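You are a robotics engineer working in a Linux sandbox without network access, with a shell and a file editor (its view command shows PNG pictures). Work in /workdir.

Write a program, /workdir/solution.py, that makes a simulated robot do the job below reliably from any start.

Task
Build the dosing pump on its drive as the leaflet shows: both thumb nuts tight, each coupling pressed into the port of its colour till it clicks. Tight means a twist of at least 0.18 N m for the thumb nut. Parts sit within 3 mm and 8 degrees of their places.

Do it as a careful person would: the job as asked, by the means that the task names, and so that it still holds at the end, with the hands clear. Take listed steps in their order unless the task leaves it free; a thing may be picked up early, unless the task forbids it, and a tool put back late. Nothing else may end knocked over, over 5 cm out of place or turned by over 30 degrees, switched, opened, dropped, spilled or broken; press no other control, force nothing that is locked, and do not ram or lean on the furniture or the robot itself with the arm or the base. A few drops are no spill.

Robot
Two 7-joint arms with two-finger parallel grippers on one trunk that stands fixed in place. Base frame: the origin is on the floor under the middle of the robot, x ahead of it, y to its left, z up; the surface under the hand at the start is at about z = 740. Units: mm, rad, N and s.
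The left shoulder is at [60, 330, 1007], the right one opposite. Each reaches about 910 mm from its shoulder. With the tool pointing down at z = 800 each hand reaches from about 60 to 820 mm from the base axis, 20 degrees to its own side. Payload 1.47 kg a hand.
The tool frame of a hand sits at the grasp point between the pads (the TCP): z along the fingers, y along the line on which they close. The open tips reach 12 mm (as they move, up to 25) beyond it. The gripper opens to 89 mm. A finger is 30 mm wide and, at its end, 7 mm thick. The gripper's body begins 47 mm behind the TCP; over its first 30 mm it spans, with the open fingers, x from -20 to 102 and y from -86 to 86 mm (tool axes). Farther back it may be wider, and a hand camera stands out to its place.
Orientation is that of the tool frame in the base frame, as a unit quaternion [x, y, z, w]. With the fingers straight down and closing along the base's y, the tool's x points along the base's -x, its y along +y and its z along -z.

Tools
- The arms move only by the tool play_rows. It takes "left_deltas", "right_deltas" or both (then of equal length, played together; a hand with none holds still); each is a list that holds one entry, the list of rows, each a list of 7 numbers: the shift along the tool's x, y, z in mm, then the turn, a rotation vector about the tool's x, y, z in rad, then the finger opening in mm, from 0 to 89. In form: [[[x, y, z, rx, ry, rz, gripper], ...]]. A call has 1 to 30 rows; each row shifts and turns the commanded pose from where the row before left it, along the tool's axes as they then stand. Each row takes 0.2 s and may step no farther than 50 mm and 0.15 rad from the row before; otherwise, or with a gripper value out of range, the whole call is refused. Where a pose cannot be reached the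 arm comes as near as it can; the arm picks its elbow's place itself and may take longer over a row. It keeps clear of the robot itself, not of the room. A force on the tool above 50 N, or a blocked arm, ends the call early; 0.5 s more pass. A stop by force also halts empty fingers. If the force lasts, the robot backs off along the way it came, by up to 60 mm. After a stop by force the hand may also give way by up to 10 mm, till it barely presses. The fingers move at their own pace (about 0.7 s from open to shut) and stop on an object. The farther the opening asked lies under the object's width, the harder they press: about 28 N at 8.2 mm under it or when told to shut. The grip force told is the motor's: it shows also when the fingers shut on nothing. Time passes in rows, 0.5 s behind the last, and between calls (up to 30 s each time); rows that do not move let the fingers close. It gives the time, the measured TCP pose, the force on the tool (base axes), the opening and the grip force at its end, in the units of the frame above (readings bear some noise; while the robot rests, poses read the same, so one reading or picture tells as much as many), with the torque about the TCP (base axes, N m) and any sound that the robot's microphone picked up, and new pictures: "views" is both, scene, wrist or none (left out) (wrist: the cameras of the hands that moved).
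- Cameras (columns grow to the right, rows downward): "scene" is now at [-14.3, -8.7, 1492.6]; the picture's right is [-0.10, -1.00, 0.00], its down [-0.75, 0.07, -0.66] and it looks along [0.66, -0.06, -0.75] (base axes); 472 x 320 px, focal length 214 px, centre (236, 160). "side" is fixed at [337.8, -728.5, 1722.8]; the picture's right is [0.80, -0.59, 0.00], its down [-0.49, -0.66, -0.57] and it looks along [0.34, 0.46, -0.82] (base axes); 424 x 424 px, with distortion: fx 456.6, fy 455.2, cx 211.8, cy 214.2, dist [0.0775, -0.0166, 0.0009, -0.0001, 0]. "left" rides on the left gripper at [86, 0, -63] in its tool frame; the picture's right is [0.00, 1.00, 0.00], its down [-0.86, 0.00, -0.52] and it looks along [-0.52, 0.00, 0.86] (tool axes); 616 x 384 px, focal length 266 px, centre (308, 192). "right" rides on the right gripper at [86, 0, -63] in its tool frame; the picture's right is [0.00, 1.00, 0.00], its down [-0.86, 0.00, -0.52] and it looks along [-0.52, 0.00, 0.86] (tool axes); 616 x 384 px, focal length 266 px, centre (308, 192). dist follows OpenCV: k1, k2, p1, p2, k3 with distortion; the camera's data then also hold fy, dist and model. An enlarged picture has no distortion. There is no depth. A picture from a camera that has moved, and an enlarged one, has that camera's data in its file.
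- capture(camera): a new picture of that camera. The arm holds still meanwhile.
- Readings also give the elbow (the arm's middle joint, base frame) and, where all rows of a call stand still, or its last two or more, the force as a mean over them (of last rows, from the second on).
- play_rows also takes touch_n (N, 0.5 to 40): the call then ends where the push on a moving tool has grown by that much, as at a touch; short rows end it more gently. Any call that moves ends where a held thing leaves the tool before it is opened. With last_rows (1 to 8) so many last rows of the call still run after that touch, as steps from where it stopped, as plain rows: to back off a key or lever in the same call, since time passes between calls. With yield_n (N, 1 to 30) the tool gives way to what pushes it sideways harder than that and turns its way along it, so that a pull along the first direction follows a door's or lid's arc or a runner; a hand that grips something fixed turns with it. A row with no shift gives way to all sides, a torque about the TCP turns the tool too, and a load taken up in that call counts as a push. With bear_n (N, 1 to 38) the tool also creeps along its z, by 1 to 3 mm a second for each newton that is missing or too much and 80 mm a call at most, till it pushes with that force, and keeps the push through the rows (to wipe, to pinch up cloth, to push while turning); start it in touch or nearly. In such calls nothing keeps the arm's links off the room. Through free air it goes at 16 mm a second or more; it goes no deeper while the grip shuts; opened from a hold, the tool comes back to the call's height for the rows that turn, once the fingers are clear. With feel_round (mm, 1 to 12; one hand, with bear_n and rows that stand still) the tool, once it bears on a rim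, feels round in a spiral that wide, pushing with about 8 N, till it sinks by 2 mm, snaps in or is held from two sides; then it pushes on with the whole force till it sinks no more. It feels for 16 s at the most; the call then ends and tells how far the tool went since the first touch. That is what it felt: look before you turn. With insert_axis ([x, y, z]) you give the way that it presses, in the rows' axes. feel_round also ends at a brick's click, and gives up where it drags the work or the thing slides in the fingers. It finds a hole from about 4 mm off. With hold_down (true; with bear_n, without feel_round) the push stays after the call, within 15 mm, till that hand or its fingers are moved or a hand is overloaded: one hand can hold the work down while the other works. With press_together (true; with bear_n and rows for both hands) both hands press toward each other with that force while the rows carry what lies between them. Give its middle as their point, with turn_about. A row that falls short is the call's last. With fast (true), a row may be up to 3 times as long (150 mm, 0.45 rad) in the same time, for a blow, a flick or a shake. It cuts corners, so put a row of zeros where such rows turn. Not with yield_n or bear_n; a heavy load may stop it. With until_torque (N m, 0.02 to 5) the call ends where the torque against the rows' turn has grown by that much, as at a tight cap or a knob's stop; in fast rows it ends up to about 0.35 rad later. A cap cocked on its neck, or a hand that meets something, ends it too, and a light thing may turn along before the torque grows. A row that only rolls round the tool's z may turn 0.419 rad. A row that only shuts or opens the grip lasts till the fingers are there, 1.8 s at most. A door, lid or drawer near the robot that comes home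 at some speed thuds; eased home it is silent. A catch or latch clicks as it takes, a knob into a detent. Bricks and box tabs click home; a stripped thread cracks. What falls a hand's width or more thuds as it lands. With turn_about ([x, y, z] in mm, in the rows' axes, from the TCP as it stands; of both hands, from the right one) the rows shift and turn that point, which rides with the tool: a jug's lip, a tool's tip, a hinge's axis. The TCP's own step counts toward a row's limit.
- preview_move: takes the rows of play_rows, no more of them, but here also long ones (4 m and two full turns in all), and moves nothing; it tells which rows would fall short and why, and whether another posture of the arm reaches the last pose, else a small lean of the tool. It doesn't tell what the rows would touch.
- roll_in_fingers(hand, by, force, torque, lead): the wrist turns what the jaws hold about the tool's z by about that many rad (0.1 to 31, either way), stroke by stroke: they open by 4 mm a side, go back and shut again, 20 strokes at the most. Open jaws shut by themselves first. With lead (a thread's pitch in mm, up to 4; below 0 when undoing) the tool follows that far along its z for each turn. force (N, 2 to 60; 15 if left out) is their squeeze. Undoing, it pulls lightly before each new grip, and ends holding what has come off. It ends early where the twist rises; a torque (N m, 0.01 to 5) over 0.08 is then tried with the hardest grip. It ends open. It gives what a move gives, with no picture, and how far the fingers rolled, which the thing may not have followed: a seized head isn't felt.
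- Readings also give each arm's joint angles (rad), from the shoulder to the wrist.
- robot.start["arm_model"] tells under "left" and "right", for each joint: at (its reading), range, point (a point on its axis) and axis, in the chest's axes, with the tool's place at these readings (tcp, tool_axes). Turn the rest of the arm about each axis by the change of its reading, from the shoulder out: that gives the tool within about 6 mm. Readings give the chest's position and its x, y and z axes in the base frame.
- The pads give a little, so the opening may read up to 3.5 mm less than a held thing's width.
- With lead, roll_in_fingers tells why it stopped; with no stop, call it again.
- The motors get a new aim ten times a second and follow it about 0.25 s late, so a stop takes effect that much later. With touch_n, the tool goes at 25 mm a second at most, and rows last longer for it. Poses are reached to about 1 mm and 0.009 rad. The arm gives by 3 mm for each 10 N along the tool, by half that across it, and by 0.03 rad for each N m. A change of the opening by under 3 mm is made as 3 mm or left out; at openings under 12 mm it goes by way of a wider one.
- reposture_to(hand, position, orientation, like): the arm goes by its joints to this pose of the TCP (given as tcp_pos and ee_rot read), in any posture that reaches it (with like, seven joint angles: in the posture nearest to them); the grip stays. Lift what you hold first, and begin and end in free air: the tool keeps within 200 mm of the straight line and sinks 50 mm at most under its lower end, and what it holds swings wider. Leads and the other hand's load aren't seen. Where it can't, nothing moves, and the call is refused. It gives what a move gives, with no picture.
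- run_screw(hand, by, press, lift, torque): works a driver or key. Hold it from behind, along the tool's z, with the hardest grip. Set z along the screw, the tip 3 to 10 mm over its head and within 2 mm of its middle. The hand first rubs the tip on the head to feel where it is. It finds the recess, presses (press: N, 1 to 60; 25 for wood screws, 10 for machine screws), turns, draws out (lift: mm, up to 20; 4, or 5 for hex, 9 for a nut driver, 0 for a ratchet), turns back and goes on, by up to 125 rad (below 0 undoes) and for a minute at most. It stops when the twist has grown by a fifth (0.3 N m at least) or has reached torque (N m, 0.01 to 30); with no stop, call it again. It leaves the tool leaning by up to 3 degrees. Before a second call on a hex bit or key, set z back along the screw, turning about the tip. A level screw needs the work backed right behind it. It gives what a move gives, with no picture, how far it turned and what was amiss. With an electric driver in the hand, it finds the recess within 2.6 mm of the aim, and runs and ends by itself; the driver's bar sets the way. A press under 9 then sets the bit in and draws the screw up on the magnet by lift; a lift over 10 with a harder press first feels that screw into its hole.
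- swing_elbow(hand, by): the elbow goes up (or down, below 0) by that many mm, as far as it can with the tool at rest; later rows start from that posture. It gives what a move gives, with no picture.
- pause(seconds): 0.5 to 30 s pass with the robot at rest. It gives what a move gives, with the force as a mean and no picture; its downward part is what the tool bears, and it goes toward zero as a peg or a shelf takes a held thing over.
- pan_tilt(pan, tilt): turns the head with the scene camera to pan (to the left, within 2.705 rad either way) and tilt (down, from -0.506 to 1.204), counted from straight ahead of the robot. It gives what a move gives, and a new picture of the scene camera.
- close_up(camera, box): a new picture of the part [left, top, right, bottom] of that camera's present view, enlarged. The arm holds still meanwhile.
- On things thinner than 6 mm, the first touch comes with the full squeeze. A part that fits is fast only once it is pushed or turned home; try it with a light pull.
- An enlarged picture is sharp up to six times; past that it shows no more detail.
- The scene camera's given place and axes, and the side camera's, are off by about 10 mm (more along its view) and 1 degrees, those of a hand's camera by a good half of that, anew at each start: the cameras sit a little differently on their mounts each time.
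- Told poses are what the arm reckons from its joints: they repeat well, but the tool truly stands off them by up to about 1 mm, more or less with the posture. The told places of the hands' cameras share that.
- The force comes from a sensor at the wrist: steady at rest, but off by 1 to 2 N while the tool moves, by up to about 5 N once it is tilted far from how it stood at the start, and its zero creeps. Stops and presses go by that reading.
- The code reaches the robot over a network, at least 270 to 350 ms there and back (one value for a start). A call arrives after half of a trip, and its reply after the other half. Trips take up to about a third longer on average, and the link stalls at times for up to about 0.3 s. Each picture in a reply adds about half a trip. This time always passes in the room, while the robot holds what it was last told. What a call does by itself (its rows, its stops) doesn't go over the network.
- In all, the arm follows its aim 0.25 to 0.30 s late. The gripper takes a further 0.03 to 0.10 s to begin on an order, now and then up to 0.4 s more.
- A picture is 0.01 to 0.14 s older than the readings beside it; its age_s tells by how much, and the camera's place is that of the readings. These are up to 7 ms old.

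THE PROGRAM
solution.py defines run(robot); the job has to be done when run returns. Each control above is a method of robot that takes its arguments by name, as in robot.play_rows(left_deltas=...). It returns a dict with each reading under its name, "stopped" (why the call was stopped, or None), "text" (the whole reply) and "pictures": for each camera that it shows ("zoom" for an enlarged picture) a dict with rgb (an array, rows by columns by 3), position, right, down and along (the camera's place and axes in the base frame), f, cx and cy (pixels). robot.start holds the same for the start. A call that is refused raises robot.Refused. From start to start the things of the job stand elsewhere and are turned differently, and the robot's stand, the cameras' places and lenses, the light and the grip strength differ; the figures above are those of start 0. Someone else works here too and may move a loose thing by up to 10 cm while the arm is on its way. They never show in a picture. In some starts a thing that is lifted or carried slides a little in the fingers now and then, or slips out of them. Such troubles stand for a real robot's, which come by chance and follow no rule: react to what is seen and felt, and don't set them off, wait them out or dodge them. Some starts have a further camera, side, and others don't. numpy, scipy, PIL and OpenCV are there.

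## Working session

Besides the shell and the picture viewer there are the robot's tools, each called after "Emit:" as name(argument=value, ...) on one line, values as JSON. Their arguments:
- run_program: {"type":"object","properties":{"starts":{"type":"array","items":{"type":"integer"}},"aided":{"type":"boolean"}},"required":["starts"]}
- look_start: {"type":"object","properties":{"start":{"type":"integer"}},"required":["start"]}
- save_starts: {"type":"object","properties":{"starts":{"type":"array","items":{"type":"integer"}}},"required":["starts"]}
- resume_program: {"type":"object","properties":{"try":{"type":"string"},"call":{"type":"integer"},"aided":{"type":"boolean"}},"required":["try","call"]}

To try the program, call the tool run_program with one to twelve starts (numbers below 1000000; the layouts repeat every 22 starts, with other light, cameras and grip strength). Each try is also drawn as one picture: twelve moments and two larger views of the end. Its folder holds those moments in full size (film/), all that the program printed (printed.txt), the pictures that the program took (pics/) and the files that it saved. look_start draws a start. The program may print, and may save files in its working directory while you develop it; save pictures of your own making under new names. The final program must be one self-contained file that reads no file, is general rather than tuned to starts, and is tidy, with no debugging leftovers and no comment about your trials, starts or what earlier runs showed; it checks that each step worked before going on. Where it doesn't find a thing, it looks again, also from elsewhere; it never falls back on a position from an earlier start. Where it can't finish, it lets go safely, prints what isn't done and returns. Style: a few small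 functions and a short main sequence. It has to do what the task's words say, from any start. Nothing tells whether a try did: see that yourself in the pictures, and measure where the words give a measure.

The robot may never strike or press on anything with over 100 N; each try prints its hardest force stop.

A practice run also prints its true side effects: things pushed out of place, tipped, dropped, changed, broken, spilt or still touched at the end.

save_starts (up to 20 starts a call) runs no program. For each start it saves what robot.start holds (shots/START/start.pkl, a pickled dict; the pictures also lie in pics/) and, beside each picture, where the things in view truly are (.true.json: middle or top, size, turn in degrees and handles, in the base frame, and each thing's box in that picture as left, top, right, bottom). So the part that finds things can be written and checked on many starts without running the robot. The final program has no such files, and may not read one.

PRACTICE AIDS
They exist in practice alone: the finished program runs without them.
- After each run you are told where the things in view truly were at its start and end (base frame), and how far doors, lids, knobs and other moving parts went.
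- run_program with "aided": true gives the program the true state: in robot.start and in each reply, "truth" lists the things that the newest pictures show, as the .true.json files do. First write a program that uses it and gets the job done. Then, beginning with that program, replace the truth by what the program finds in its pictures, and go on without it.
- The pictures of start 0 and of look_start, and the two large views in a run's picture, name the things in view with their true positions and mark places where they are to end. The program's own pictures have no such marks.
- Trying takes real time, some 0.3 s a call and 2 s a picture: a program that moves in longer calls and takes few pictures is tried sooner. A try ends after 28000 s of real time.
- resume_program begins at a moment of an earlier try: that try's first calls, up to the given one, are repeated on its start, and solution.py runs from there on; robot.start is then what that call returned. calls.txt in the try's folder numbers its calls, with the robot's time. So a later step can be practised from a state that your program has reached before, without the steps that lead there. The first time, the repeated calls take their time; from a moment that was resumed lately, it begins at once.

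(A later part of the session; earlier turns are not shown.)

```bash
cd /workdir && cat dev/src/6_job.py
```

```text
# ---------------------------------------------------------------- the bench

TRIES = 8
LOOKOUTS = {"left": [(560, 240), (790, 260), (770, 0), (540, 0)],
            "right": [(560, -470), (790, -490), (770, -240), (540, -240)]}


def levelled(motion, about):
    """A small motion without its tilt; the given point goes where it went."""
    return yawed(turn_of(motion)[2], apply(motion, about)) @ pose(-about)


class Bench:
    """The two arms and what is known of the things in front of them, but for those that they hold."""

    def __init__(self, robot):
        self.arms = [Arm(robot, name) for name in LOOKOUTS]
        self.things, self.busy = [], set(self.arms)

    def first(self, kind):
        return next(thing for thing in self.things if thing.kind == kind)

    def loose(self, kind):
        return [thing for thing in self.things if thing.kind == kind and not thing.on]

    def others(self, thing):
        return [other for other in self.things if other is not thing]

    def missing(self, kind):
        return KINDS[kind][0] - sum(thing.kind == kind for thing in self.things)

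    def group(self, kind):
        """The thing of this kind and all that is built on it."""
        return [self.first(kind)] + [part for thing in self.things if thing.on == kind
                                     for part in ([thing] if thing.round else self.group(thing.kind))]

    def route(self, arm, goal):
        """A way to the goal that keeps the hand over everything, and its load no higher than it must be."""
        top = relief(self.things, TABLE + 25, [12])
        points = hand_points(arm.opening)
        if arm.load:
            points = np.vstack([points, apply(arm.held, arm.load.shape.points[::5])])
        routes = []
        for back, lean in product((0, 70, 140), (1, 0)):
            via = [tool_pose(T[:3, 3] - (back, 0, 0), lean * lean_of(T), sum(arm.twist(T))) for T in (arm.aim, goal)]
            stops = [arm.aim, *via, goal]
            path = np.array([T for a, b in zip(stops, stops[1:]) for T in arm.line(a, b, 20)])
            if arm.load:
                path[:, 2, 3] = path[:, 2, 3].min()
            need = maximum_filter1d(np.maximum(overlaps(path, points, top)[0] + 10, 0), 3)
            path[:, 2, 3] += np.minimum(np.maximum.accumulate(need), np.maximum.accumulate(need[::-1])[::-1])
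            strain = np.minimum(arm.strain(path), 30)
            routes.append((-need.max() / 20 - len(path) / 10 - strain.max() - (strain == 30).sum(), path))
        stops = [arm.aim, *best(routes)[1], goal]
        return [T for a, b in zip(stops, stops[1:]) for T in arm.line(a, b, 45)]

    def park(self, arms):
        for arm in [arm for arm in arms if arm in self.busy]:
            rest = tool_pose((540, 540 * arm.side, TABLE + 190), (0, 0, 0), 0)
            if arm.at[2, 3] < rest[2, 3]:
                arm.play(self.route(arm, rest))
            arm.swing(rest)
            self.busy.remove(arm)

    def use(self, arm):
        self.park([other for other in self.arms if other is not arm])
        self.busy.add(arm)

    def travel(self, arm, goal):
        """Go to the goal; in short stages for a level hand, under which the elbow may sag toward the table."""
        self.use(arm)
        route = self.route(arm, goal)
        stage = len(route) if upright(goal) else 3
        for i in range(0, len(route), stage):
            if not arm.play(route[i:i + stage]):
                raise Trouble(f"the {arm.name} arm was stopped on its way")
            arm.lift_elbow()
        if norm(arm.at[:3, 3] - goal[:3, 3]) > 10:
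            raise Trouble(f"the {arm.name} arm did not arrive")

    def look_down(self, arm, x, y, points=None):
        self.use(arm)
        arm.swing(pose((x, y, TABLE + 380)) @ yawed(-np.pi / 2) @ DOWN @ inv(arm.mount))
        if not arm.calibrated:
            arm.calibrate()
        elif arm.opening != OPEN:
            arm.grip(OPEN)
        return arm.look(points)

    def hover_over(self, point, opening, rise, ignoring=None):
        """Bring the handier arm's fingertips, upright, to so much above a point; that arm."""
        tools = np.array([tool_pose(point + (0, 0, tip_depth(opening)), (0, 0, 0), a * DEG) for a in range(0, 360, 15)])
        maps = relief(self.others(ignoring), TABLE, MARGINS)
        _, arm, tool = best((0.5 * (arm in self.busy) - cost, arm, tool) for arm in self.arms
                            for cost, tool in zip(pose_costs(arm, tools, opening, maps, rise), tools))
        arm.grip(opening)
        self.travel(arm, raised(tool, rise))
        return arm

    def identify(self, views):
        """Place all that is not built in yet by what the views show."""
        self.things = [thing for thing in self.things if thing.on]
        for kind in filter(self.missing, KINDS):
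            if kind == "drive":
                self.things += [replace(drive, on="table") for drive in find(kind, views, [])[:1]]
            elif self.missing("drive"):
                return
            elif kind == "leaflet":
                self.things.append(replace(find_leaflet(views, self.first("drive")), on="table"))
            else:
                self.things += find(kind, views, self.things)[:self.missing(kind)]

    def study(self, kind, near, views, lookouts):
        """Place a large part that may lie any way up near a point: roughly by the views, then by enlarged ones."""
        self.things = [thing for thing in self.things if thing.kind != kind]
        _, rough = find_fallen(kind, views, self.things, near)
        around = rough.middle + np.outer((-1, 1), (1, 1, 0)) * (rough.shape.radius + 20)
        for v in views: NOTE('survey', v, self.things + [rough])  #dev
        views = [self.look_down(*lookouts[i], around) for i in sorted(nearest(views, rough.middle, 3), reverse=True)]
        score, part = find_fallen(kind, views, self.things, rough.middle)
        for v in views: NOTE('study', v, self.things + [part])  #dev
        if score > ALIKE:
            self.things.append(part)

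    def survey(self, *wanted, fallen_near=None):
        """Look over the table, and again from other places while a wanted thing is missing."""
        for shift in ((0, 0), (-90, 110), (-40, -110)):
            lookouts = [(arm, *np.add(place, shift)) for arm in self.arms for place in LOOKOUTS[arm.name]]
            views = [self.look_down(*lookout) for lookout in lookouts]
            self.identify(views)
            if fallen_near is not None:
                self.study(*wanted, fallen_near, views, lookouts)
            for kind in filter(self.missing, wanted) if self.things else ():
                self.things += find(kind, views, self.things, on_things=True)[:self.missing(kind)]
            for v in views * (fallen_near is None): NOTE('survey', v, self.things)  #dev
            if not any(map(self.missing, wanted)):
                break
        self.park(self.arms)


# ---------------------------------------------------------------- fetching a part

# Places on the half-built pump, high enough for a level hand, where a fallen part can be given a quarter turn.
TIPPING_SPOTS = {"roller": [(-58, 32, DECK), (-25, 64, DECK), (-25, -64, DECK)],
                 "nut": [(-25, 32, DECK + 32), (-25, -32, DECK + 32), (34, 0, DECK + 32)]}


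def clearings(bench, thing):
    """Poses in which a thing can be laid aside: on the bare table, or on the pump if it has to be tipped."""
    drive, room = bench.first("drive").pose, int(thing.shape.radius) + 25
    spots = [(x, drive[1, 3] / 2 + y, TABLE) for x in (480, 440, 400) for y in (0, -70, 70, -140, 140, -210, 210)]
    rest = resting(thing.kind)[int(thing.round and thing.upside_down)]
    if thing.round and thing.pose[2, 2] < rest[2, 2] - 0.5:
        spots, room = apply(drive, TIPPING_SPOTS[thing.kind]), 12
    top, = relief(bench.others(thing), TABLE, [room])
    spots = [spot for spot in np.array(spots) if top[cells(spot)] < spot[2] + 2][:3]
    rest = pose(-apply(rest, thing.shape.middle) * (1, 1, 0)) @ rest
    return [yawed(a * DEG, spot) @ rest for spot in spots for a in range(0, 360, 30)]


def relays(bench, thing, goals, maps):
    """Plans to lay a thing somewhere else, or another way up, from where it is easier to build in."""
    stops = clearings(bench, thing)
    if not stops:
        return []
    if thing.overturned:
        tips = [turned_about(thing.shape.middle, (*axis, 0)) for tilt in (40, 65, 110) for axis in arc(tilt * DEG, n=4)]
        stops = np.array([stop @ raised(T, -apply(T, thing.shape.points)[:, 2].min()) for stop in stops for T in tips])
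        return plans(bench.arms, thing, [thing.pose], stops, 10 * (1 - stops[:, 2, 2]) ** 2, maps)
    onward = [plan.cost + 3 for plan in plans(bench.arms, Thing(thing.kind, stops[0]), stops, goals, 0, maps)]
    return plans(bench.arms, thing, [thing.pose], stops, onward, maps)


def plan_for(bench, thing, seat):
    """How to carry a thing to its seat, or else to a place from where that is easier; and whether it is direct."""
    maps, goals = relief(bench.others(thing), TABLE, MARGINS), seat.goals(bench, seat.stop)
    direct, = plans(bench.arms, thing, [thing.pose], goals, 0, maps)
    plan = cheapest([direct, *(relays(bench, thing, goals, maps) if direct.cost > 8 else ())])
    return plan, plan is direct


def measure_load(bench, arm, views=None):
    """Fit the held part between the pads, where it can shift along them and tilt about the line they close on."""
    load, others = arm.load, bench.things
    views = views or [arm.look(apply(load.pose, load.shape.box), 25)]
    frame = arm.at @ pose((0, 0, 12), (0, np.arctan2(arm.held[0, 2], arm.held[2, 2]), 0))
    spread = (2, 0.7, 2, 0.02, 0.06, 1e-3 if load.round else 0.06)

    def refit(start, reaches=FINE):
        motion, found = fit([(view, load.moved(start)) for view in views], frame, spread, reaches, others)
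        return found - norm(apply(motion @ start, load.middle) - load.middle) / 150, motion @ start

    slides = product(range(-10, 11, 2), range(-16, 11, 2), range(-20, 21, 4))
    starts = [best_motion([(view, load) for view in views],
                          [frame @ pose((x, 0, z), (0, a * DEG, 0)) @ inv(frame) for x, z, a in slides], 1.5, others)]
    starts += [pose((0, 0, -sunk)) for sunk in np.arange(0, 14, 2.5)]
    if load.kind == "rotor":
        starts += [load.pose @ yawed(a * DEG) @ inv(load.pose) for a in (-18, -9, 9, 18)]
    tries = [refit(np.eye(4)), *(refit(start, (3, 2, 1.5, *FINE)) for start in starts)]
    sight, likely = unit(load.middle - views[0].eye), best(tries)[1]
    tries += [refit(pose(sight * d) @ likely) for d in (-4, 0, 4)]
    found, motion = best(tries)
    arm.hold(load, motion @ load.pose)
    NOTE('lifted', views[0], others + [load])  #dev
    LOG('  load', found, (inv(frame) @ motion @ frame)[:3, 3], turn_of(inv(frame) @ motion @ frame) / DEG, np.array([t[0] for t in tries]))  #dev
    return found


def approach(bench, thing, plan, stuck):
    """Look at a thing from just above, unless it is known to be stuck on its seat; False where it lies otherwise."""
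    arm, tool = plan.arm, plan.start @ plan.grip
    arm.opening = plan.width + PICK_GAP * (3 if stuck and thing.kind in PORTS else 1)
    arm.failed.append(tool)
    bench.travel(arm, tool @ pose((0, 0, -45)) if thing.askew else raised(tool, 45))
    seen = thing if stuck else find_near(thing, arm, bench.others(thing))
    arm.failed.pop()
    change = inv(thing.pose) @ seen.pose
    plan.start = thing.pose = seen.pose
    return norm(change[:3, 3]) < 8 and norm(turn_of(change)) < 15 * DEG


def take(bench, thing, plan):
    arm, tool = plan.arm, plan.start @ plan.grip
    arm.failed.append(tool)
    if not arm.move(tool, 4, touch_n=3) and arm.at[2, 3] > tool[2, 3] + 3:
        raise Trouble(f"the hand met something on its way down to the {thing.kind}")
    arm.grip(max(plan.width - 9, 0))
    LOG('  grip', arm.width, plan.width, arm.force)  #dev
    if not -5 < arm.width - plan.width < 2:
        raise Trouble(f"the {thing.kind} is not in the fingers")
    arm.failed.pop()
    off_centre = (inv(arm.at) @ tool)[1, 3]
    arm.hold(thing, pose(-off_centre * arm.at[:3, 1]) @ plan.start)
    arm.origin = thing.pose
    bench.things.remove(thing)
    arm.move(raised(arm.aim, 35), 10)
    measure_load(bench, arm)


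def lower(arm, depth, force):
    """Go down under guard; how much of the way is left."""
    goal = raised(arm.aim, -depth)
    arm.move(goal, 1.5, touch_n=force)
    LOG('  lower', depth, 'left', arm.at[2, 3] - goal[2, 3], arm.force, bool(arm.stopped))  #dev
    return arm.at[2, 3] - goal[2, 3]


def let_go(arm):
    """Open the fingers and lift them clear, going on where they brush something."""
    arm.load, arm.aim, clear = None, arm.at, raised(arm.at, 45)
    arm.grip(min(arm.width + RELEASE_GAP + 1, OPEN))
    for force in (4, 6, 10, 20):
        if arm.move(clear, 4, touch_n=force):
            break
        LOG('  BRUSHED', arm.at[:3, 3] - clear[:3, 3], arm.force)  #dev


def lay_down(bench, arm, goal):
    bench.travel(arm, raised(goal, 12) @ inv(arm.held))
    lower(arm, 15, 2)
    gap = -overlaps(goal[None], arm.load.shape.points, relief(bench.things, TABLE, [0])).item()
    arm.load.pose = raised(goal, -max(gap, 0))
    bench.things.append(arm.load)
    let_go(arm)


def nudge(bench, thing):
    """Push a thing that lies too close to others for the fingers into the open."""
    ways = list(nudges(bench.arms, thing, bench.others(thing)))
    if not ways:
        raise Trouble(f"no hand gets at the {thing.kind}")
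    _, arm, tool, shift = best(ways)
    LOG('nudge', thing.kind, thing.middle, _, shift)  #dev
    arm.grip(0)
    bench.travel(arm, raised(tool, 45))
    if lower(arm, 45, 3) > 3:
        arm.failed.append(tool)
        raise Trouble(f"the hand met something on its way down beside the {thing.kind}")
    if not arm.move(pose(shift) @ tool, 3, touch_n=5):
        arm.failed.append(tool)
    thing.pose = pose((arm.at - tool)[:3, 3] - 8 * unit(shift)) @ thing.pose
    arm.move(pose(-5 * unit(shift)) @ arm.at, 3)
    arm.move(raised(arm.aim, 70), 10)
    arm.grip(OPEN)
    if thing.askew:
        bench.survey(thing.kind, fallen_near=thing.middle)
    else:
        thing.pose = find_near(thing, arm, bench.others(thing)).pose


def fetch(bench, seat):
    """Get a part for the seat into a hand, in a grip that suits the seat; the plan that was followed."""
    for attempt in range(8):
        stuck = [thing for thing in bench.loose(seat.kind) if seat.bears(bench, thing)]
        options = [(thing, *plan_for(bench, thing, seat)) for thing in stuck or bench.loose(seat.kind)]
        if not options:
            raise Trouble(f"cannot find the {seat.kind}")
        thing, plan, direct = min(options, key=lambda option: option[1].cost)
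        if not plan.arm or plan.cost > 25 and not (attempt or stuck or thing.askew):
            nudge(bench, thing)
            continue
        LOG(seat.kind, thing.middle, plan.arm.name, 'cost', plan.cost, 'width', plan.width, 'lean', norm(lean_of(thing.pose @ plan.grip)) / DEG, 'direct' if direct else 'relay')  #dev
        if approach(bench, thing, plan, stuck):
            take(bench, thing, plan)
            if direct:
                return plan
            lay_down(bench, plan.arm, plan.goal)
            if thing.askew:
                bench.survey(thing.kind, fallen_near=thing.middle)
    raise Trouble(f"got no good grip on the {seat.kind}")


# ---------------------------------------------------------------- building a part in

@dataclass
class Seat:
    """Where a part goes on another thing.

    Above that place it begins to slide on at the height entry, comes to rest at stop until it is
    fastened, and counts as on below limit.
    """
    kind: str
    base: str
    at: tuple
    entry: float
    stop: float = 0
    limit: float = 3
    fasten: object = None
    part: Thing = None

    def goals(self, bench, height=0):
        alike = KINDS[self.kind][2] if self.kind not in PORTS else 0
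        return [raised(bench.first(self.base).pose, height) @ yawed(a * DEG, self.at)
                for a in range(0, 360, alike or 15)]

    def height(self, bench, part):
        return part.pose[2, 3] - self.goals(bench)[0][2, 3]

    def bears(self, bench, thing):
        """Whether a thing is this seat's part and stands on it, well or badly."""
        return thing.kind == self.kind and not thing.lying and norm((thing.pose - self.goals(bench)[0])[:2, 3]) < 6


def measure_seat(bench, seat, views):
    """Fit all that is built so far, then the part that carries the seat, which has some play."""
    place = apply(bench.first(seat.base).pose, seat.at)
    others = bench.things + [arm.load for arm in bench.arms if arm.load]
    stages = [("drive", place, (2, 2, 0.3, 0.01, 0.01, 0.02), (3, 2, 1.5, *FINE))]
    if seat.base in ("rotor", "cassette"):
        play = 1 if seat.base == "cassette" else 0.3
        stages += [(seat.base, bench.first(seat.base).middle, (play, play, 0.1, 1e-3, 1e-3, 0.1), (2, 1.5, *FINE))]
    for kind, about, spread, reaches in stages:
        group = bench.group(kind)
        motion, _ = fit([(view, thing) for view in views for thing in group], pose(about), spread, reaches, others)
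        LOG('  seat', kind, _, apply(motion, about) - about, turn_of(motion) / DEG)  #dev
        for thing in group:
            thing.pose = levelled(motion, about) @ thing.pose
        for view in views:
            view.pose = levelled(motion, about) @ inv(motion) @ view.pose
            view.eye = view.pose[:3, 3]
    for v in views: NOTE('seat', v, others)  #dev


def align(bench, arm, seat, turn):
    """Bring the held part just over its seat, by pictures that show both; a level hand sees the seat too flat."""
    load = arm.load

    def over(gap):
        return seat.goals(bench, seat.entry + gap)[turn] @ inv(arm.held)

    bench.travel(arm, over(8))
    for _ in range(3):
        both = [apply(raised(load.pose, -h), load.shape.box) for h in (0, seat.entry + 8)]
        views = [arm.look(np.vstack(both), 30), arm.look()]
        if measure_load(bench, arm, views) < MADE_OUT:
            raise Trouble(f"cannot make out how the {seat.kind} sits in the fingers")
        if upright(arm.at):
            measure_seat(bench, seat, views)
        change = inv(arm.at) @ over(8)
        LOG('  change', change[:3, 3], turn_of(change) / DEG)  #dev
        if norm(change[:3, 3]) < 4 and norm(turn_of(change)) < 4 * DEG:
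            break
        arm.move(over(8), 5, touch_n=3)
    arm.move(over(2.5), 3, touch_n=3)
    LOG('  miss', over(2.5)[:3, 3] - arm.at[:3, 3], bool(arm.stopped))  #dev


def slide_on(bench, arm, seat):
    """Lower the held part, pushing where it binds and feeling round where it bears on a rim; whether it went on."""
    part = arm.load

    def height():
        return seat.height(bench, part)

    def push():
        on_flat_rim = seat.kind == "nut" and height() > seat.entry - 3.5
        if height() > seat.stop + 2.5 and not on_flat_rim:
            arm.push(**(dict(force=12, yield_n=1) if part.round else dict(force=8)))
            LOG('  pushed', height(), arm.force)  #dev

    lower(arm, height() - seat.stop + 3, 4)
    LOG('  seated', height(), np.array(arm.joints))  #dev
    if height() > seat.stop + 2.5:
        push()
        if height() >= seat.limit:
            arm.push(12, rows=3, feel_round=3 if seat.kind == "nut" else 4)
            LOG('  feel', height(), arm.force, [l for l in arm.text.split('\n') if not l.startswith(('left_', 'right_', 'chest', 'head'))])  #dev
            push()
        sunk = height() < seat.limit
        arm.relax()
        if not sunk or part.round and (measure_load(bench, arm) < MADE_OUT or part.pose[2, 2] < np.cos(15 * DEG)):
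            LOG('  NOT ON', height())  #dev
            return False
    return height() < seat.limit + 2.5 and seat.bears(bench, part)


def sighted(bench, seat, views):
    """The part that the views show on the seat, if any."""
    tries = []
    for start in (Thing(seat.kind, seat.goals(bench, h)[0]) for h in np.arange(0, seat.entry + 3, 3)):
        spread = (0.5, 0.5, 2, 0.02, 0.02, 1e-3 if start.round else 0.03)
        motion, found = fit([(view, start) for view in views], start.pose, spread, (1.5, *FINE), bench.things)
        tries.append((found, start.moved(motion)))
    found, part = best(tries)
    LOG('  inspect', 'edges', found, 'colours', shows(views[1], part, bench.things), 'height', seat.height(bench, part))  #dev
    for v in views: NOTE('after', v, bench.things + [part])  #dev
    return part if found * shows(views[1], part, bench.things) > 0.15 else None


def touch(bench, seat):
    """Bring the shut fingertips down on the coupling in a port; that arm."""
    arm = bench.hover_over(apply(seat.goals(bench)[0], (0, 0, BARB)), 0, 22, seat.part)
    lower(arm, 28, 3)
    return arm


def touched_height(bench, seat, arm):
    return arm.at[2, 3] - tip_depth(0) - seat.goals(bench, BARB)[0][2, 3]


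def felt(bench, seat):
    """The coupling that the fingertips meet in the port, if any."""
    arm = touch(bench, seat)
    height, met = touched_height(bench, seat, arm), arm.stopped
    LOG('  felt', height, bool(met))  #dev
    arm.move(raised(arm.at, 25 - height), 5)
    return Thing(seat.kind, seat.goals(bench, height)[0]) if met else None


def inspect(bench, seat, arm=None):
    """Find out from above whether a part is on the seat; how high it stands there, or infinity if there is none."""
    if not arm or not upright(arm.at):
        middle = apply(seat.goals(bench, seat.entry)[0], SHAPES[seat.kind].middle)
        arm = bench.hover_over(middle + (0, 0, 25), OPEN, 20)
    bench.things, seat.part = [thing for thing in bench.things if not seat.bears(bench, thing)], None
    part = Thing(seat.kind, seat.goals(bench)[0])
    span = [apply(raised(part.pose, h), part.shape.box) for h in (0, seat.entry)]
    views = [arm.look(np.vstack(span), 50), arm.look()]
    bench.things.append(part)
    measure_seat(bench, seat, views)
    bench.things.remove(part)
    part = felt(bench, seat) if seat.kind in PORTS else sighted(bench, seat, views)
    if not part:
        return np.inf
    height = seat.height(bench, part)
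    if height < seat.limit:
        kept = height if seat.fasten and height > 2.5 else 0
        part = seat.part = Thing(seat.kind, seat.goals(bench, kept)[0], seat.base)
    bench.things.append(part)
    return height


def square_rotor(bench, arm):
    """The rotor has play on its shaft and may have been turned; turn it back by the held plate."""
    rotor = bench.first("rotor").pose
    turn = turn_of(inv(rotor) @ bench.first("drive").pose)[2]
    LOG('  rotor off', turn / DEG)  #dev
    if abs(turn) > 3 * DEG:
        motion = rotor @ yawed(turn) @ inv(rotor)
        arm.move(motion @ arm.aim, 1, touch_n=5)
        for thing in bench.group("rotor"):
            thing.pose = motion @ thing.pose


def place(bench, seat):
    plan = fetch(bench, seat)
    arm, part = plan.arm, plan.arm.load
    turn = np.argmin([norm(turn_of(inv(goal) @ plan.goal)) for goal in seat.goals(bench)])
    for _ in range(3):
        align(bench, arm, seat, turn)
        if slide_on(bench, arm, seat):
            break
        arm.move(raised(arm.at, seat.entry + 8 - seat.height(bench, part)), 3)
    else:
        arm.failed.append(arm.origin @ plan.grip)
        raise Trouble(f"the {seat.kind} does not go on")
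    if seat.kind == "plate":
        square_rotor(bench, arm)
    bench.things.append(part)
    let_go(arm)
    if inspect(bench, seat, arm) >= seat.limit:
        raise Trouble(f"the {seat.kind} does not sit in its place")


def tighten(bench, seat):
    """Run the nut down its stud till the twist is well over what counts as tight."""
    arm = bench.hover_over(apply(seat.part.pose, (0, 0, 5.5)), 36, 25, seat.part)
    if lower(arm, 25, 3) > 2:
        raise Trouble("the fingers do not get round the nut")
    for _ in range(5):
        arm.note(arm.robot.roll_in_fingers(hand=arm.name, by=31, lead=1, torque=0.26))
        LOG('  roll', arm.at[:3, 3], arm.force, [l for l in arm.text.split('\n') if not l.startswith(('left_', 'right_', 'chest', 'head'))])  #dev
        if arm.stopped:
            break
    tight = "torque asked for" in (arm.stopped or "")
    arm.opening = max(arm.width, 36)
    arm.move(raised(arm.at, 30), 4, touch_n=4)
    if inspect(bench, seat, arm) > 2.5 or not tight:
        raise Trouble("the nut is not tight")


def press(bench, seat):
    """Press the coupling home with the shut fingertips, harder and harder till it clicks."""
    arm = touch(bench, seat)
    if not arm.stopped:
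        raise Trouble(f"the fingertips do not meet the {seat.kind}")
    for force in (12, 19, 26, 32, 38, 38):
        arm.push(force, yield_n=1)
        clicked, height = "snap" in arm.text or "click" in arm.text, touched_height(bench, seat, arm)
        LOG('  press', height, arm.at[:3, 3], arm.force, [l for l in arm.text.split('\n') if not l.startswith(('left_', 'right_', 'chest', 'head'))])  #dev
        if clicked or height > seat.limit:
            break
    arm.relax()
    LOG('  eased', arm.at[:3, 3], arm.force)  #dev
    arm.move(raised(arm.at, 35), 5)
    if abs(height) > (4 if clicked else 2):
        raise Trouble(f"the {seat.kind} has not clicked home")


# ---------------------------------------------------------------- the job

def free_hands(bench):
    """Put back what a hand still holds, and lift the hands off the work."""
    for arm in [arm for arm in bench.arms if arm in bench.busy]:
        NOTE('trouble', arm.look(), bench.things)  #dev
        with suppress(Trouble):
            if arm.load:
                lay_down(bench, arm, arm.origin)
        with suppress(Trouble):
            if arm.load:
                lower(arm, arm.at[2, 3] - TABLE, 2)
        let_go(arm)
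        arm.move(raised(arm.aim, 50), 10)


def recover(bench, seat):
    """Free the hands and find out anew where things are."""
    free_hands(bench)
    last_place = next((arm.at[:3, 3] for arm in bench.busy), bench.first("drive").middle)
    if inspect(bench, seat) < np.inf:
        return
    if seat.kind in ROUND and bench.missing(seat.kind):
        arm = bench.hover_over(apply(bench.first("drive").pose, (-20, 0, 130)), OPEN, 20)
        view = arm.look()
        fallen = find(seat.kind, [view], bench.things, on_things=True)[:1]
        bench.things += fallen
        NOTE('fallen', view, bench.things)  #dev
        if fallen:
            return
    bench.survey(seat.kind, fallen_near=None if seat.kind in ROUND else last_place)


def build(bench, seat):
    """Do one step of the leaflet, with a fresh look and a new try after each trouble."""
    for attempt in range(TRIES):
        try:
            if attempt:
                recover(bench, seat)
            if not seat.part:
                place(bench, seat)
            if seat.fasten:
                seat.fasten(bench, seat)
                seat.part.pose = seat.goals(bench)[0]
            return
        except (Trouble, bench.arms[0].robot.Refused) as trouble:
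            LOG('TROUBLE', trouble)  #dev
            print(f"{seat.kind}, try {attempt + 1}: {trouble}")
    raise Trouble(f"gave up on the {seat.kind}")


def leaflet():
    return [Seat("rotor", "drive", (0, 0, DECK), 18),
            *(Seat("roller", "rotor", (*pin, 4), 22, limit=6) for pin in PINS),
            Seat("plate", "rotor", (0, 0, 21), 5),
            Seat("housing", "drive", (0, 0, DECK), 47.5),
            Seat("cassette", "drive", (0, 0, DECK), 27),
            Seat("cover", "drive", (0, 0, DECK + 27), 20.5),
            *(Seat("nut", "drive", (*stud, DECK + 32), 15.5, 6, 9, tighten) for stud in STUDS),
            *(Seat(kind, "cassette", (*port, 24), 14, 3, 9, press) for kind, port in PORTS.items())]


def run(robot):
    bench, steps = Bench(robot), leaflet()
    del steps[:SKIP]  #dev
    try:
        bench.survey(*KINDS)
        if bench.missing("drive"):
            raise Trouble("cannot find the drive")
        while steps:
            build(bench, steps[0])
            MARK(bench, 13 - len(steps))  #dev
            steps.pop(0)
    except (Trouble, robot.Refused) as trouble:
        print(f"Stopped: {trouble}. Not done: {', '.join(seat.kind for seat in steps)}.")
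        with suppress(Trouble, robot.Refused):
            free_hands(bench)
    with suppress(robot.Refused):
        bench.park(bench.arms)
```

```bash
cd /workdir && cat dev/src/5_plan.py; cat dev/src/3_arm.py; cat dev/d.sh; cat dev/build.sh
```

```text
# ---------------------------------------------------------------- choosing a grip

# Where each kind is gripped: x, y, the way the jaws close (None for any), the width, from and to what height.
GRIPS = {"rotor": [(0, 0, a, 51, 7, 25) for a in (45, 135)],
         "roller": [(0, 0, None, 18, 3.5, 15.5)],
         "plate": [(0, 0, None, 16, 8, 18)],
         "housing": [(-20, y, 90, 27.5, 10, 27) for y in (-56.2, 56.2)]
         + [(46.7 * np.cos(a * DEG), 46.7 * np.sin(a * DEG), a, 13.6, 10, 27) for a in (-50, -25, 0, 25, 50)],
         "cassette": [(-59, 0, 0, 28, 8.5, 23.5)],
         "cover": [(0, 0, None, 30, 7.5, 19.5)],
         "nut": [(0, 0, None, 25.7, 6, 16.5)],
         **dict.fromkeys(PORTS, [(0, 0, None, 16.8, 3, 17.5), (0, 0, None, 9, 22, 28)])}
# The same for large parts that lie on their face.
RIM_GRIPS = {"rotor": [(0, 0, None, 64, -3, 14)],
             "plate": [(x, y, 90 * (y == 0), 46.5, 0, 12) for x, y in ((10, 0), (-10, 0), (0, 10), (0, -10))],
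             "cassette": [(-59, y, 0, 28, 0, depth) for y in (-52, -48, 48, 52) for depth in (13, 17, 21)],
             "cover": [(-14.5, y, 0, 57, 0, 12) for y in (-68, -63, 63, 68)]}
LEANS, STEEP_LEANS = (0, -10, 10, -15, 15, -25, 20, 25, 30, 40), (-40, -55, 50, 55, 60, -70, 70, -85, 85)
PICK_GAP, RELEASE_GAP = 9, 5
MARGINS, CRAMPED = (1, 3, 5, 10), (np.inf, 6, 1.5, 0.3)
LINE_OF_SIGHT = np.linspace((16, 0, -10), (86, 0, -108), 12)
GRID = np.array([(0, -1000), (1300, 800)])


def block(x0, x1, y, z0, z1, step):
    """Points on the faces of a box."""
    axes = [np.linspace(a, b, int((b - a) / step) + 2) for a, b in ((x0, x1), (-y, y), (z0, z1))]
    points = np.array(list(product(*axes)))
    return points[((points == points.min(0)) | (points == points.max(0))).any(1)]


def hand_points(opening):
    """Points on the fingers, the gripper, its camera and the wrist, in the tool's frame."""
    pieces = [apply(f.pose, f.shape.points[::5] if f.kind == "finger" else f.shape.skin[::70])
              for f in fingers(np.eye(4), opening)]
    return np.vstack([*pieces, block(-20, 20, opening / 2 + 42, -80, -47, 10), block(60, 104, 18, -85, -47, 10),
                      block(-56, 56, 55, -125, -85, 14), block(-55, 55, 55, -290, -140, 30)])


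def relief(things, level, margins):
    """For each margin, a map of the greatest height within that distance."""
    top = np.full(GRID[1] - GRID[0], level, np.float32)
    for thing in things:
        points = apply(thing.pose, thing.shape.skin)
        np.maximum.at(top, cells(points), points[:, 2])
    top = cv2.morphologyEx(top, cv2.MORPH_CLOSE, np.ones((5, 5)))
    discs = [cv2.getStructuringElement(cv2.MORPH_ELLIPSE, (2 * m + 1,) * 2) for m in margins]
    return [cv2.dilate(top, disc) for disc in discs]


def cells(points):
    index = np.clip(points[..., :2] - GRID[0] + 0.5, 0, GRID[1] - GRID[0] - 1).astype(int)
    return index[..., 0], index[..., 1]


def overlaps(tools, points, maps):
    """For each map and tool pose, how far the points that ride with the tool dip under the map."""
    points = apply_each(tools, points)
    index = cells(points)
    return np.array([(top[index] - points[..., 2]).max(1) for top in maps])


def pose_costs(arm, tools, opening, maps, rise):
    """How awkward each tool pose is, for the arm and for the room round the hand."""
    shape, tools = tools.shape[:-2], tools.reshape(-1, 4, 4)
    cost, points = np.maximum(arm.strain(tools), arm.strain(raised(tools, rise))), hand_points(opening)
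    for i in np.array_split(np.flatnonzero(np.isfinite(cost)), len(cost) // 1000 + 1):
        cost[i] += np.where(overlaps(tools[i], points, maps).T > -0.5, CRAMPED, 0).sum(1)
        cost[i] += 4 * (overlaps(tools[i], LINE_OF_SIGHT, maps[:1])[0] > 0)
    for failed in arm.failed:
        cost += 8 * (norm((tools - failed)[:, :3] * (30, 30, 30, 1), axis=(1, 2)) < 15)
    return cost.reshape(shape)


def sites(thing):
    """Where a thing can be pinched as it lies: the line that the pads touch, ways to close, width, tip height."""
    bottom, axis = apply(thing.pose, thing.shape.points)[:, 2].min(), thing.pose[:3, 2]
    along = np.arctan2(axis[1], axis[0]) + np.array([0, np.pi])
    for x, y, way, width, low, high in (RIM_GRIPS if thing.overturned else GRIPS)[thing.kind]:
        line = apply(thing.pose, [(x, y, z) for z in np.arange(low, high)])
        if thing.lying:
            yield from ((line, along + np.pi / 2, width, bottom + height) for height in (2, 5))
        else:
            ways = np.arange(0, 360, 15) if way is None else np.array([way, way + 180])
            yield line, np.arctan2(*thing.pose[1::-1, 0]) + ways * DEG, width, max(line[:, 2].min(), bottom + 2)
    if thing.lying:
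        yield thing.middle + np.outer(range(-3, 4), (0, 0, 1)), along, np.ptp(thing.shape.box[:, 2]), bottom + 2


def fingertips(point, way, lean, offset, height):
    """The pose of the tips of fingers that close that way over a point, leaning and set off along the pads."""
    depth = (12.2 + offset * np.sign(lean)) * abs(np.sin(lean * DEG)) + 6.4 * np.cos(lean * DEG) + 3.6
    pivot = yawed(way - np.pi / 2, (*point[:2], height + depth))
    return pivot @ pose(turn=(0, -lean * DEG, 0)) @ DOWN @ pose((-offset, 0, 10))


def grips(thing):
    """Ways to grip a thing as it lies: per width, the tool's poses in the thing's frame and how poorly each holds."""
    leans = LEANS + (STEEP_LEANS if thing.overturned else ())
    thing = thing if thing.round else Thing(thing.kind, pose(turn=(np.pi * thing.overturned, 0, 0)))
    body = apply(thing.pose, thing.shape.points[::7])
    for line, ways, width, tip_height in sites(thing):
        tools, costs = [], []
        for way, lean, offset in product(ways, leans, (0, -4, 4, -8, 8, -11, 11)):
            tips = fingertips(line.mean(0), way, lean, offset, tip_height)
            x, _, z = apply(inv(tips), line).T
            touching = np.sum((abs(x) < 14) & (z < -2))
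            x, y, z = apply(inv(tips), body).T
            if touching > 3 and not np.any((abs(x) < 16) & (z < 0) & (abs(abs(y) - width / 2 - 4.5) < 2.5)):
                tools.append(tips @ pose((0, 0, -tip_depth(width))))
                costs.append((lean / 20) ** 2 + (offset / 7) ** 2 + 6 / touching + 4 * (width < 10))
        if tools:
            yield width, inv(thing.pose) @ np.array(tools), np.array(costs)


@dataclass
class Plan:
    """A carry from start to goal, both poses of the part. The grip is the tool's pose in the part's frame."""
    cost: float = np.inf
    arm: Arm = None
    width: float = 0
    grip: np.ndarray = None
    start: np.ndarray = None
    goal: np.ndarray = None


def cheapest(plans):
    return min(plans, key=lambda plan: plan.cost)


def plans(arms, thing, starts, goals, goal_costs, maps):
    """For each of the thing's start poses, the best plan to carry it to one of the goals."""
    starts, goals, found = np.array(starts), np.array(goals), [Plan()] * len(starts)
    for arm, (width, held, costs) in product(arms, grips(thing)):
        picks = costs + pose_costs(arm, starts[:, None] @ held, width + PICK_GAP, maps, 45)
        usable = np.isfinite(picks).any(0)
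        if usable.any():
            picks, held = picks[:, usable], held[usable]
            places = pose_costs(arm, goals[:, None] @ held, width + RELEASE_GAP, maps, 20) + np.c_[goal_costs]
            for n, total in enumerate(picks + places.min(0)):
                j = total.argmin()
                plan = Plan(total[j], arm, width, held[j], starts[n], goals[places[:, j].argmin()])
                found[n] = cheapest([found[n], plan])
    return found


def nudges(arms, thing, others):
    """Ways to push a thing into the open, or flat, with the shut fingers: merit, arm, tool pose and shift."""
    *maps, crowded = relief(others, TABLE, [*MARGINS, 30])
    body = apply(thing.pose, thing.shape.points[::7])
    bottom = body[:, 2].min()
    level = max(bottom, body[:, 2].max() - 30)
    upper = body[body[:, 2] >= level]
    middle = upper.mean(0) if thing.askew else thing.middle
    for angle, far in product(np.arange(0, 360, 5) * DEG, (25, 50, 80)):
        way = yawed(angle)[:3, 0]
        path, end = np.array([pose(way * s) for s in np.linspace(0, far, 9)]), body + way * far + (0, 0, 2)
        blocked = np.mean(maps[0][cells(apply_each(path, body))] > body[:, 2] + 1, axis=1)
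        if blocked.max() > blocked[0] + 0.02 or maps[0][cells(end)].min() < bottom - 3:
            continue
        behind = middle + way * (((upper - middle) @ way).min() - 18)
        choices = product((angle, angle + np.pi), (0, -20, 20, -35, 35), (0, -8, 8, -13, 13), (level + 3, level + 6))
        tips = np.array([fingertips(behind, *choice) for choice in choices])
        x, _, z = np.transpose([apply(inv(T), upper) for T in tips], (2, 0, 1))
        met = np.mean((abs(x) < 15) & (z < 0), axis=1)
        tools = tips @ pose((0, 0, -tip_depth(0)))
        flattening = -way @ thing.pose[:3, 2] if thing.askew else 0
        merit = far * (flattening / 3 - 1 / 40) - 20 * np.mean(crowded[cells(end)] > end[:, 2])
        for arm in arms:
            costs = pose_costs(arm, path[::4, None] @ tools, 0, maps, 45).max(0) + 1 / (met + 1e-3) ** 2
            if np.isfinite(costs.min()):
                yield merit - costs.min(), arm, tools[costs.argmin()], way * (far + 8)


# ---------------------------------------------------------------- the arms

DOWN = pose(turn=(0, np.pi, 0)) @ yawed(np.pi)
OPEN = 89


def lean_of(tool):
    """The turn that takes a tool from straight down to the way it points."""
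    return unit(np.cross((0, 0, -1), tool[:3, 2])) * np.arccos(np.clip(-tool[2, 2], -1, 1))


def upright(tool):
    return tool[2, 2] < -0.7


def tool_pose(xyz, lean, heading):
    return pose(xyz, lean) @ yawed(heading) @ DOWN


class Arm:
    def __init__(self, robot, name):
        self.robot, self.name, self.side = robot, name, 1 if name == "left" else -1
        start = robot.start
        self.shoulder = np.add(start["chest position"], start["arm_model"][name]["point"][0])
        self.opening, self.aim, self.calibrated = OPEN, np.eye(4), False
        self.load = self.held = self.origin = None
        self.failed, self.wood = [], 0
        self.note(start)
        self.lens = start["pictures"][name]
        self.told_mount = self.mount = inv(self.at) @ camera_pose(self.lens)

    def note(self, reply):
        """Take in a reply. Rows add up on the commanded pose, so that is tracked beside the read one."""
        reading = {key.removeprefix(self.name + "_"): value for key, value in reply.items()}
        self.at = pose(reading["tcp_pos"], Rotation.from_quat(reading["ee_rot"]).as_rotvec())
        self.width, self.force = reading["width"], np.array(reading["contact_force"])
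        self.joints, self.elbow = reading["joint angles"], reading["elbow"]
        self.stopped, self.text = reply["stopped"], reply["text"]
        lag = inv(self.aim) @ self.at
        astray = self.stopped or norm(lag[:3, 3]) > 2 or norm(turn_of(lag)) > 0.02
        self.aim = self.at if astray else self.aim @ pose(lag[:3, 3] / 5, turn_of(lag) / 5)
        if self.load and self.width < self.opening + 3:
            lost, self.load = self.load, None
            raise Trouble(f"the {lost.kind} slipped out of the fingers")
        if self.load:
            self.load.pose = self.at @ self.held

    def hold(self, thing, where):
        """From now on the thing, which is there at present, rides with the tool."""
        self.load, self.held, thing.pose = thing, inv(self.at) @ where, where

    def rows(self, poses):
        steps = [inv(a) @ b for a, b in zip([self.aim, *poses], poses)]
        rows = [[*map(float, [*step[:3, 3], *turn_of(step), self.opening])] for step in steps]
        return {self.name + "_deltas": [rows]}

    def play(self, poses, **options):
        """Go through the poses; False where the robot ended that early."""
        for i in range(0, len(poses), 30):
            rows, self.aim = self.rows(poses[i:i + 30]), poses[i:i + 30][-1]
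            self.note(self.robot.play_rows(**rows, **options))
            if self.stopped:
                return False
        return True

    def posture(self, tools):
        """For each tool pose, the joint angles with the elbow on top, and how far the wrist is from the shoulder."""
        y, z = tools[:, :3, 1], tools[:, :3, 2]
        forearm = flange = tools[:, :3, 3] - 247 * z - self.shoulder
        for _ in range(5):
            hinge = unit(np.cross(forearm, z))
            wrist = flange + 76 * np.cross(hinge, z)
            stretch, out = norm(wrist, axis=1), np.arctan2(wrist[:, 1], wrist[:, 0])
            upper, lower = (np.arccos(np.clip((a * a + stretch ** 2 - b * b) / (2 * a * stretch), -1, 1)) + bend
                            for a, b, bend in ((297.6, 351.2, 0.178), (351.2, 297.6, 0.223)))
            rise = np.arcsin(wrist[:, 2] / stretch)
            forearm = np.c_[np.cos(rise - lower)[:, None] * np.c_[np.cos(out), np.sin(out)], np.sin(rise - lower)]
        roll = angle_about(forearm, np.c_[-np.sin(out), np.cos(out), 0 * out], hinge)
        joints = np.c_[out, np.pi / 2 - rise - upper, 0 * out, upper + lower, roll,
                       angle_about(hinge, forearm, z), angle_about(z, hinge, -y)]
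        return joints * (-self.side) ** np.arange(1, 8), stretch

    def strain(self, tools):
        """How near each tool pose takes the arm to the end of its reach, to a joint's end or to a singularity."""
        joints, stretch = self.posture(tools)
        _, shoulder, _, _, roll, bend, spin = joints.T
        spin = np.maximum(abs(spin), abs(self.twist(tools)[0]))
        near = np.maximum([(stretch - 600) / 28, (0.25 - shoulder) / 0.15, (0.55 - bend) / 0.15], 0)
        beyond = (stretch > 647) | (abs(roll) > 2.3) | (spin > 2.7)
        return (near ** 2).sum(0) + (roll / 1.75) ** 4 + (spin / 1.9) ** 4 + np.where(beyond, np.inf, 0)

    def twist(self, tool):
        """The tool's heading, counted from straight out of the shoulder, and that direction."""
        wrist = tool[..., :3, 3] - 247 * tool[..., :3, 2] - self.shoulder
        outward = np.arctan2(wrist[..., 1], wrist[..., 0])
        heading = np.arctan2(tool[..., 1, 0] + tool[..., 0, 1], tool[..., 0, 0] - tool[..., 1, 1])
        return (heading - outward + np.pi) % (2 * np.pi) - np.pi, outward

    def line(self, start, goal, step):
        a, b = (np.r_[T[:3, 3], lean_of(T), sum(self.twist(T))] for T in (start, goal))
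        turn = norm(b[3:6] - a[3:6]) + abs(b[6] - a[6])
        n = int(max(norm(b[:3] - a[:3]) / step, turn / min(0.14, step / 100))) + 1
        return [tool_pose(p[:3], p[3:6], p[6]) for p in np.linspace(a, b, n + 1)[1:]]

    def move(self, goal, step=30, **options):
        return self.play(self.line(self.aim, goal, step), **options)

    def swing(self, goal, like=None):
        """Go through free air to the goal, in a posture like the given one or else with the elbow on top."""
        like = like or self.posture(goal[None])[0][0].tolist()
        try:
            self.note(self.robot.reposture_to(hand=self.name, position=goal[:3, 3].tolist(), like=like,
                                              orientation=Rotation.from_matrix(goal[:3, :3]).as_quat().tolist()))
        except self.robot.Refused:
            LOG('refused swing')  #dev
            self.move(goal)

    def lift_elbow(self):
        if self.elbow[2] < self.shoulder[2] + 50:
            self.note(self.robot.swing_elbow(hand=self.name, by=250))

    def grip(self, opening):
        self.opening = opening
        self.play([self.aim] * 3)

    def push(self, force, rows=12, **options):
        """Bear straight down on what the tool touches."""
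        self.play([self.aim] * rows, bear_n=force, insert_axis=(-self.at[2, :3]).tolist(), **options)

    def relax(self):
        """Make the present pose the commanded one, so that no push is left in the arm."""
        self.aim = self.at
        self.swing(self.at, list(self.joints))

    def look(self, points=None, margin=8):
        """A view from the hand's camera, enlarged round the points if any are given."""
        if points is None:
            picture = self.robot.capture(camera=self.name)["pictures"][self.name]
            wood = shades(picture["rgb"])[1]
            self.wood = self.wood if wood is None else wood
        else:
            view, size = View(self.lens, self.at @ self.mount, self.at, OPEN), np.array(self.lens["rgb"].shape[1::-1])
            pixels = np.clip(view.pixels(points), 0, size)
            half = size / 2 * np.clip(((np.ptp(pixels, axis=0) + 2 * margin) / size).max(), 1 / 6, 1)
            middle = np.clip((pixels.min(0) + pixels.max(0)) / 2, half, size - half)
            box = np.r_[middle - half, middle + half].round(1).tolist()
            picture = self.robot.close_up(camera=self.name, box=box)["pictures"]["zoom"]
        tool = camera_pose(picture) @ inv(self.told_mount)
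        return View(picture, tool @ self.mount, tool, self.width - (2 if self.load else 0), self.wood)

    def calibrate(self):
        """Learn how the camera really sits on the hand from where it sees the fingers."""
        sights = []
        for opening in (18, 50, OPEN):
            self.grip(opening)
            tips = [(x, y * (opening / 2 + 14), tip_depth(opening) - z)
                    for x, y, z in product((-16, 16), (-1, 1), (0, 30))]
            view = self.look(apply(self.at, tips), 30)
            view.pose, view.eye, view.fingers = self.mount, self.mount[:3, 3], []
            sights += [(view, finger) for finger in fingers(np.eye(4), self.width, ["finger"])]
        shifts = product(range(-14, 15, 2), range(-14, 15, 2), range(-24, 25, 3))
        guess = best_motion(sights, [pose(self.mount[:3, :3] @ shift) for shift in shifts], 2)
        motion, found = fit([(view, finger.moved(guess)) for view, finger in sights], np.eye(4),
                            (5, 5, 5, 0.02, 0.02, 0.02), (3, 2, 1.5, 1, 1, 0.7, 0.5, 0.4, 0.3, 0.3, 0.3))
        LOG('calibrated', self.name, found)  #dev
        if found > 0.25:
            self.mount, self.calibrated = inv(motion @ guess) @ self.mount, True
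#!/bin/bash
# d.sh RUNDIR from to : condensed dev.txt
awk -v a=${2:-0} -v b=${3:-99999} '{n=substr($1,2)+0} n>=a&&n<=b' /workdir/runs/$1*/dev.txt | grep -v 'seat \|find holder\|miss \|inspect edges 0.[01]\|change' | sed 's/\(load [^]]*\][^]]*\]\).*/\1/; s/  */ /g; s/\.0,/,/g; s/\.0\]/]/g; s/\(seated [^ ]*\).*/\1/; s/\(\.[0-9]\)[0-9]\([] ]\)/\1\2/g' | cut -c1-${W:-110}
#!/bin/bash
# build.sh [extra files...] : dev build;  build.sh final : tidy build
cd /workdir/dev
if [ "$1" = final ]; then cat src/[0-9]*.py | grep -v '#dev$' > ../solution.py
else cat src/[0-9]*.py "$@" tail.py > ../solution.py; fi
(cat src/[0-9]*.py; printf '\ndef LOG(*a): print(*["%%.2f" %% x if isinstance(x, (float, np.floating)) else x for x in a])\ndef NOTE(*a): pass\ndef MARK(*a): pass\n') > sol.py
python3 -m py_compile ../solution.py && wc -l ../solution.py
```

```bash
cd /workdir && grep -n 'TROUBLE\|nudge' runs/069_start65/dev.txt runs/069_start70/dev.txt runs/069_start131/dev.txt runs/069_start135/dev.txt | cut -c1-200
```

```text
runs/069_start65/dev.txt:182:[242] TROUBLE the nut does not sit in its place
runs/069_start65/dev.txt:191:[260] nudge inlet coupling [833.75  70.07 748.43] -9.16 [ 7.67 87.67  0.  ]
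runs/069_start65/dev.txt:195:[273] nudge inlet coupling [826.03  83.37 748.59] -13.44 [-5.06 57.78  0.  ]
runs/069_start65/dev.txt:199:[283] nudge inlet coupling [816.95  91.63 748.37] -25.31 [ 11.29 -31.01   0.  ]
runs/069_start65/dev.txt:203:[293] nudge inlet coupling [824.63  79.16 748.44] -22.74 [ 0. 88.  0.]
runs/069_start65/dev.txt:207:[303] nudge inlet coupling [815.24  89.86 748.3 ] -24.97 [  8.54 -31.88   0.  ]
runs/069_start65/dev.txt:211:[313] TROUBLE no hand gets at the inlet coupling
runs/069_start65/dev.txt:219:[347] nudge inlet coupling [817.23  69.52 748.36] -23.05 [-15.28  86.66   0.  ]
runs/069_start65/dev.txt:223:[358] nudge inlet coupling [806.98  84.43 748.52] -16.11 [-30.1   82.69   0.  ]
runs/069_start70/dev.txt:116:[155] TROUBLE cannot make out how the housing sits in the fingers
runs/069_start70/dev.txt:132:[207] TROUBLE the right arm did not arrive
runs/069_start70/dev.txt:148:[259] TROUBLE the hand met something on its way down to the housing
runs/069_start70/dev.txt:166:[319] TROUBLE the housing slipped out of the fingers
runs/069_start70/dev.txt:272:[494] TROUBLE the inlet coupling slipped out of the fingers
runs/069_start70/dev.txt:284:[533] TROUBLE the hand met something on its way down to the inlet coupling
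runs/069_start70/dev.txt:295:[569] TROUBLE the hand met something on its way down to the inlet coupling
runs/069_start131/dev.txt:163:[218] TROUBLE the nut slipped out of the fingers
runs/069_start131/dev.txt:217:[307] TROUBLE the nut does not go on
runs/069_start131/dev.txt:239:[365] TROUBLE the nut slipped out of the fingers
runs/069_start131/dev.txt:248:[383] nudge inlet coupling [833.35  71.42 747.51] -8.95 [ 7.67 87.67  0.  ]
runs/069_start131/dev.txt:252:[396] nudge inlet coupling [824.48  88.82 748.59] -9.37 [-15.28  86.66   0.  ]
runs/069_start135/dev.txt:188:[249] nudge inlet coupling [686.41  88.19 747.83] -7.30 [88.  0.  0.]
runs/069_start135/dev.txt:224:[328] TROUBLE the outlet coupling slipped out of the fingers
```

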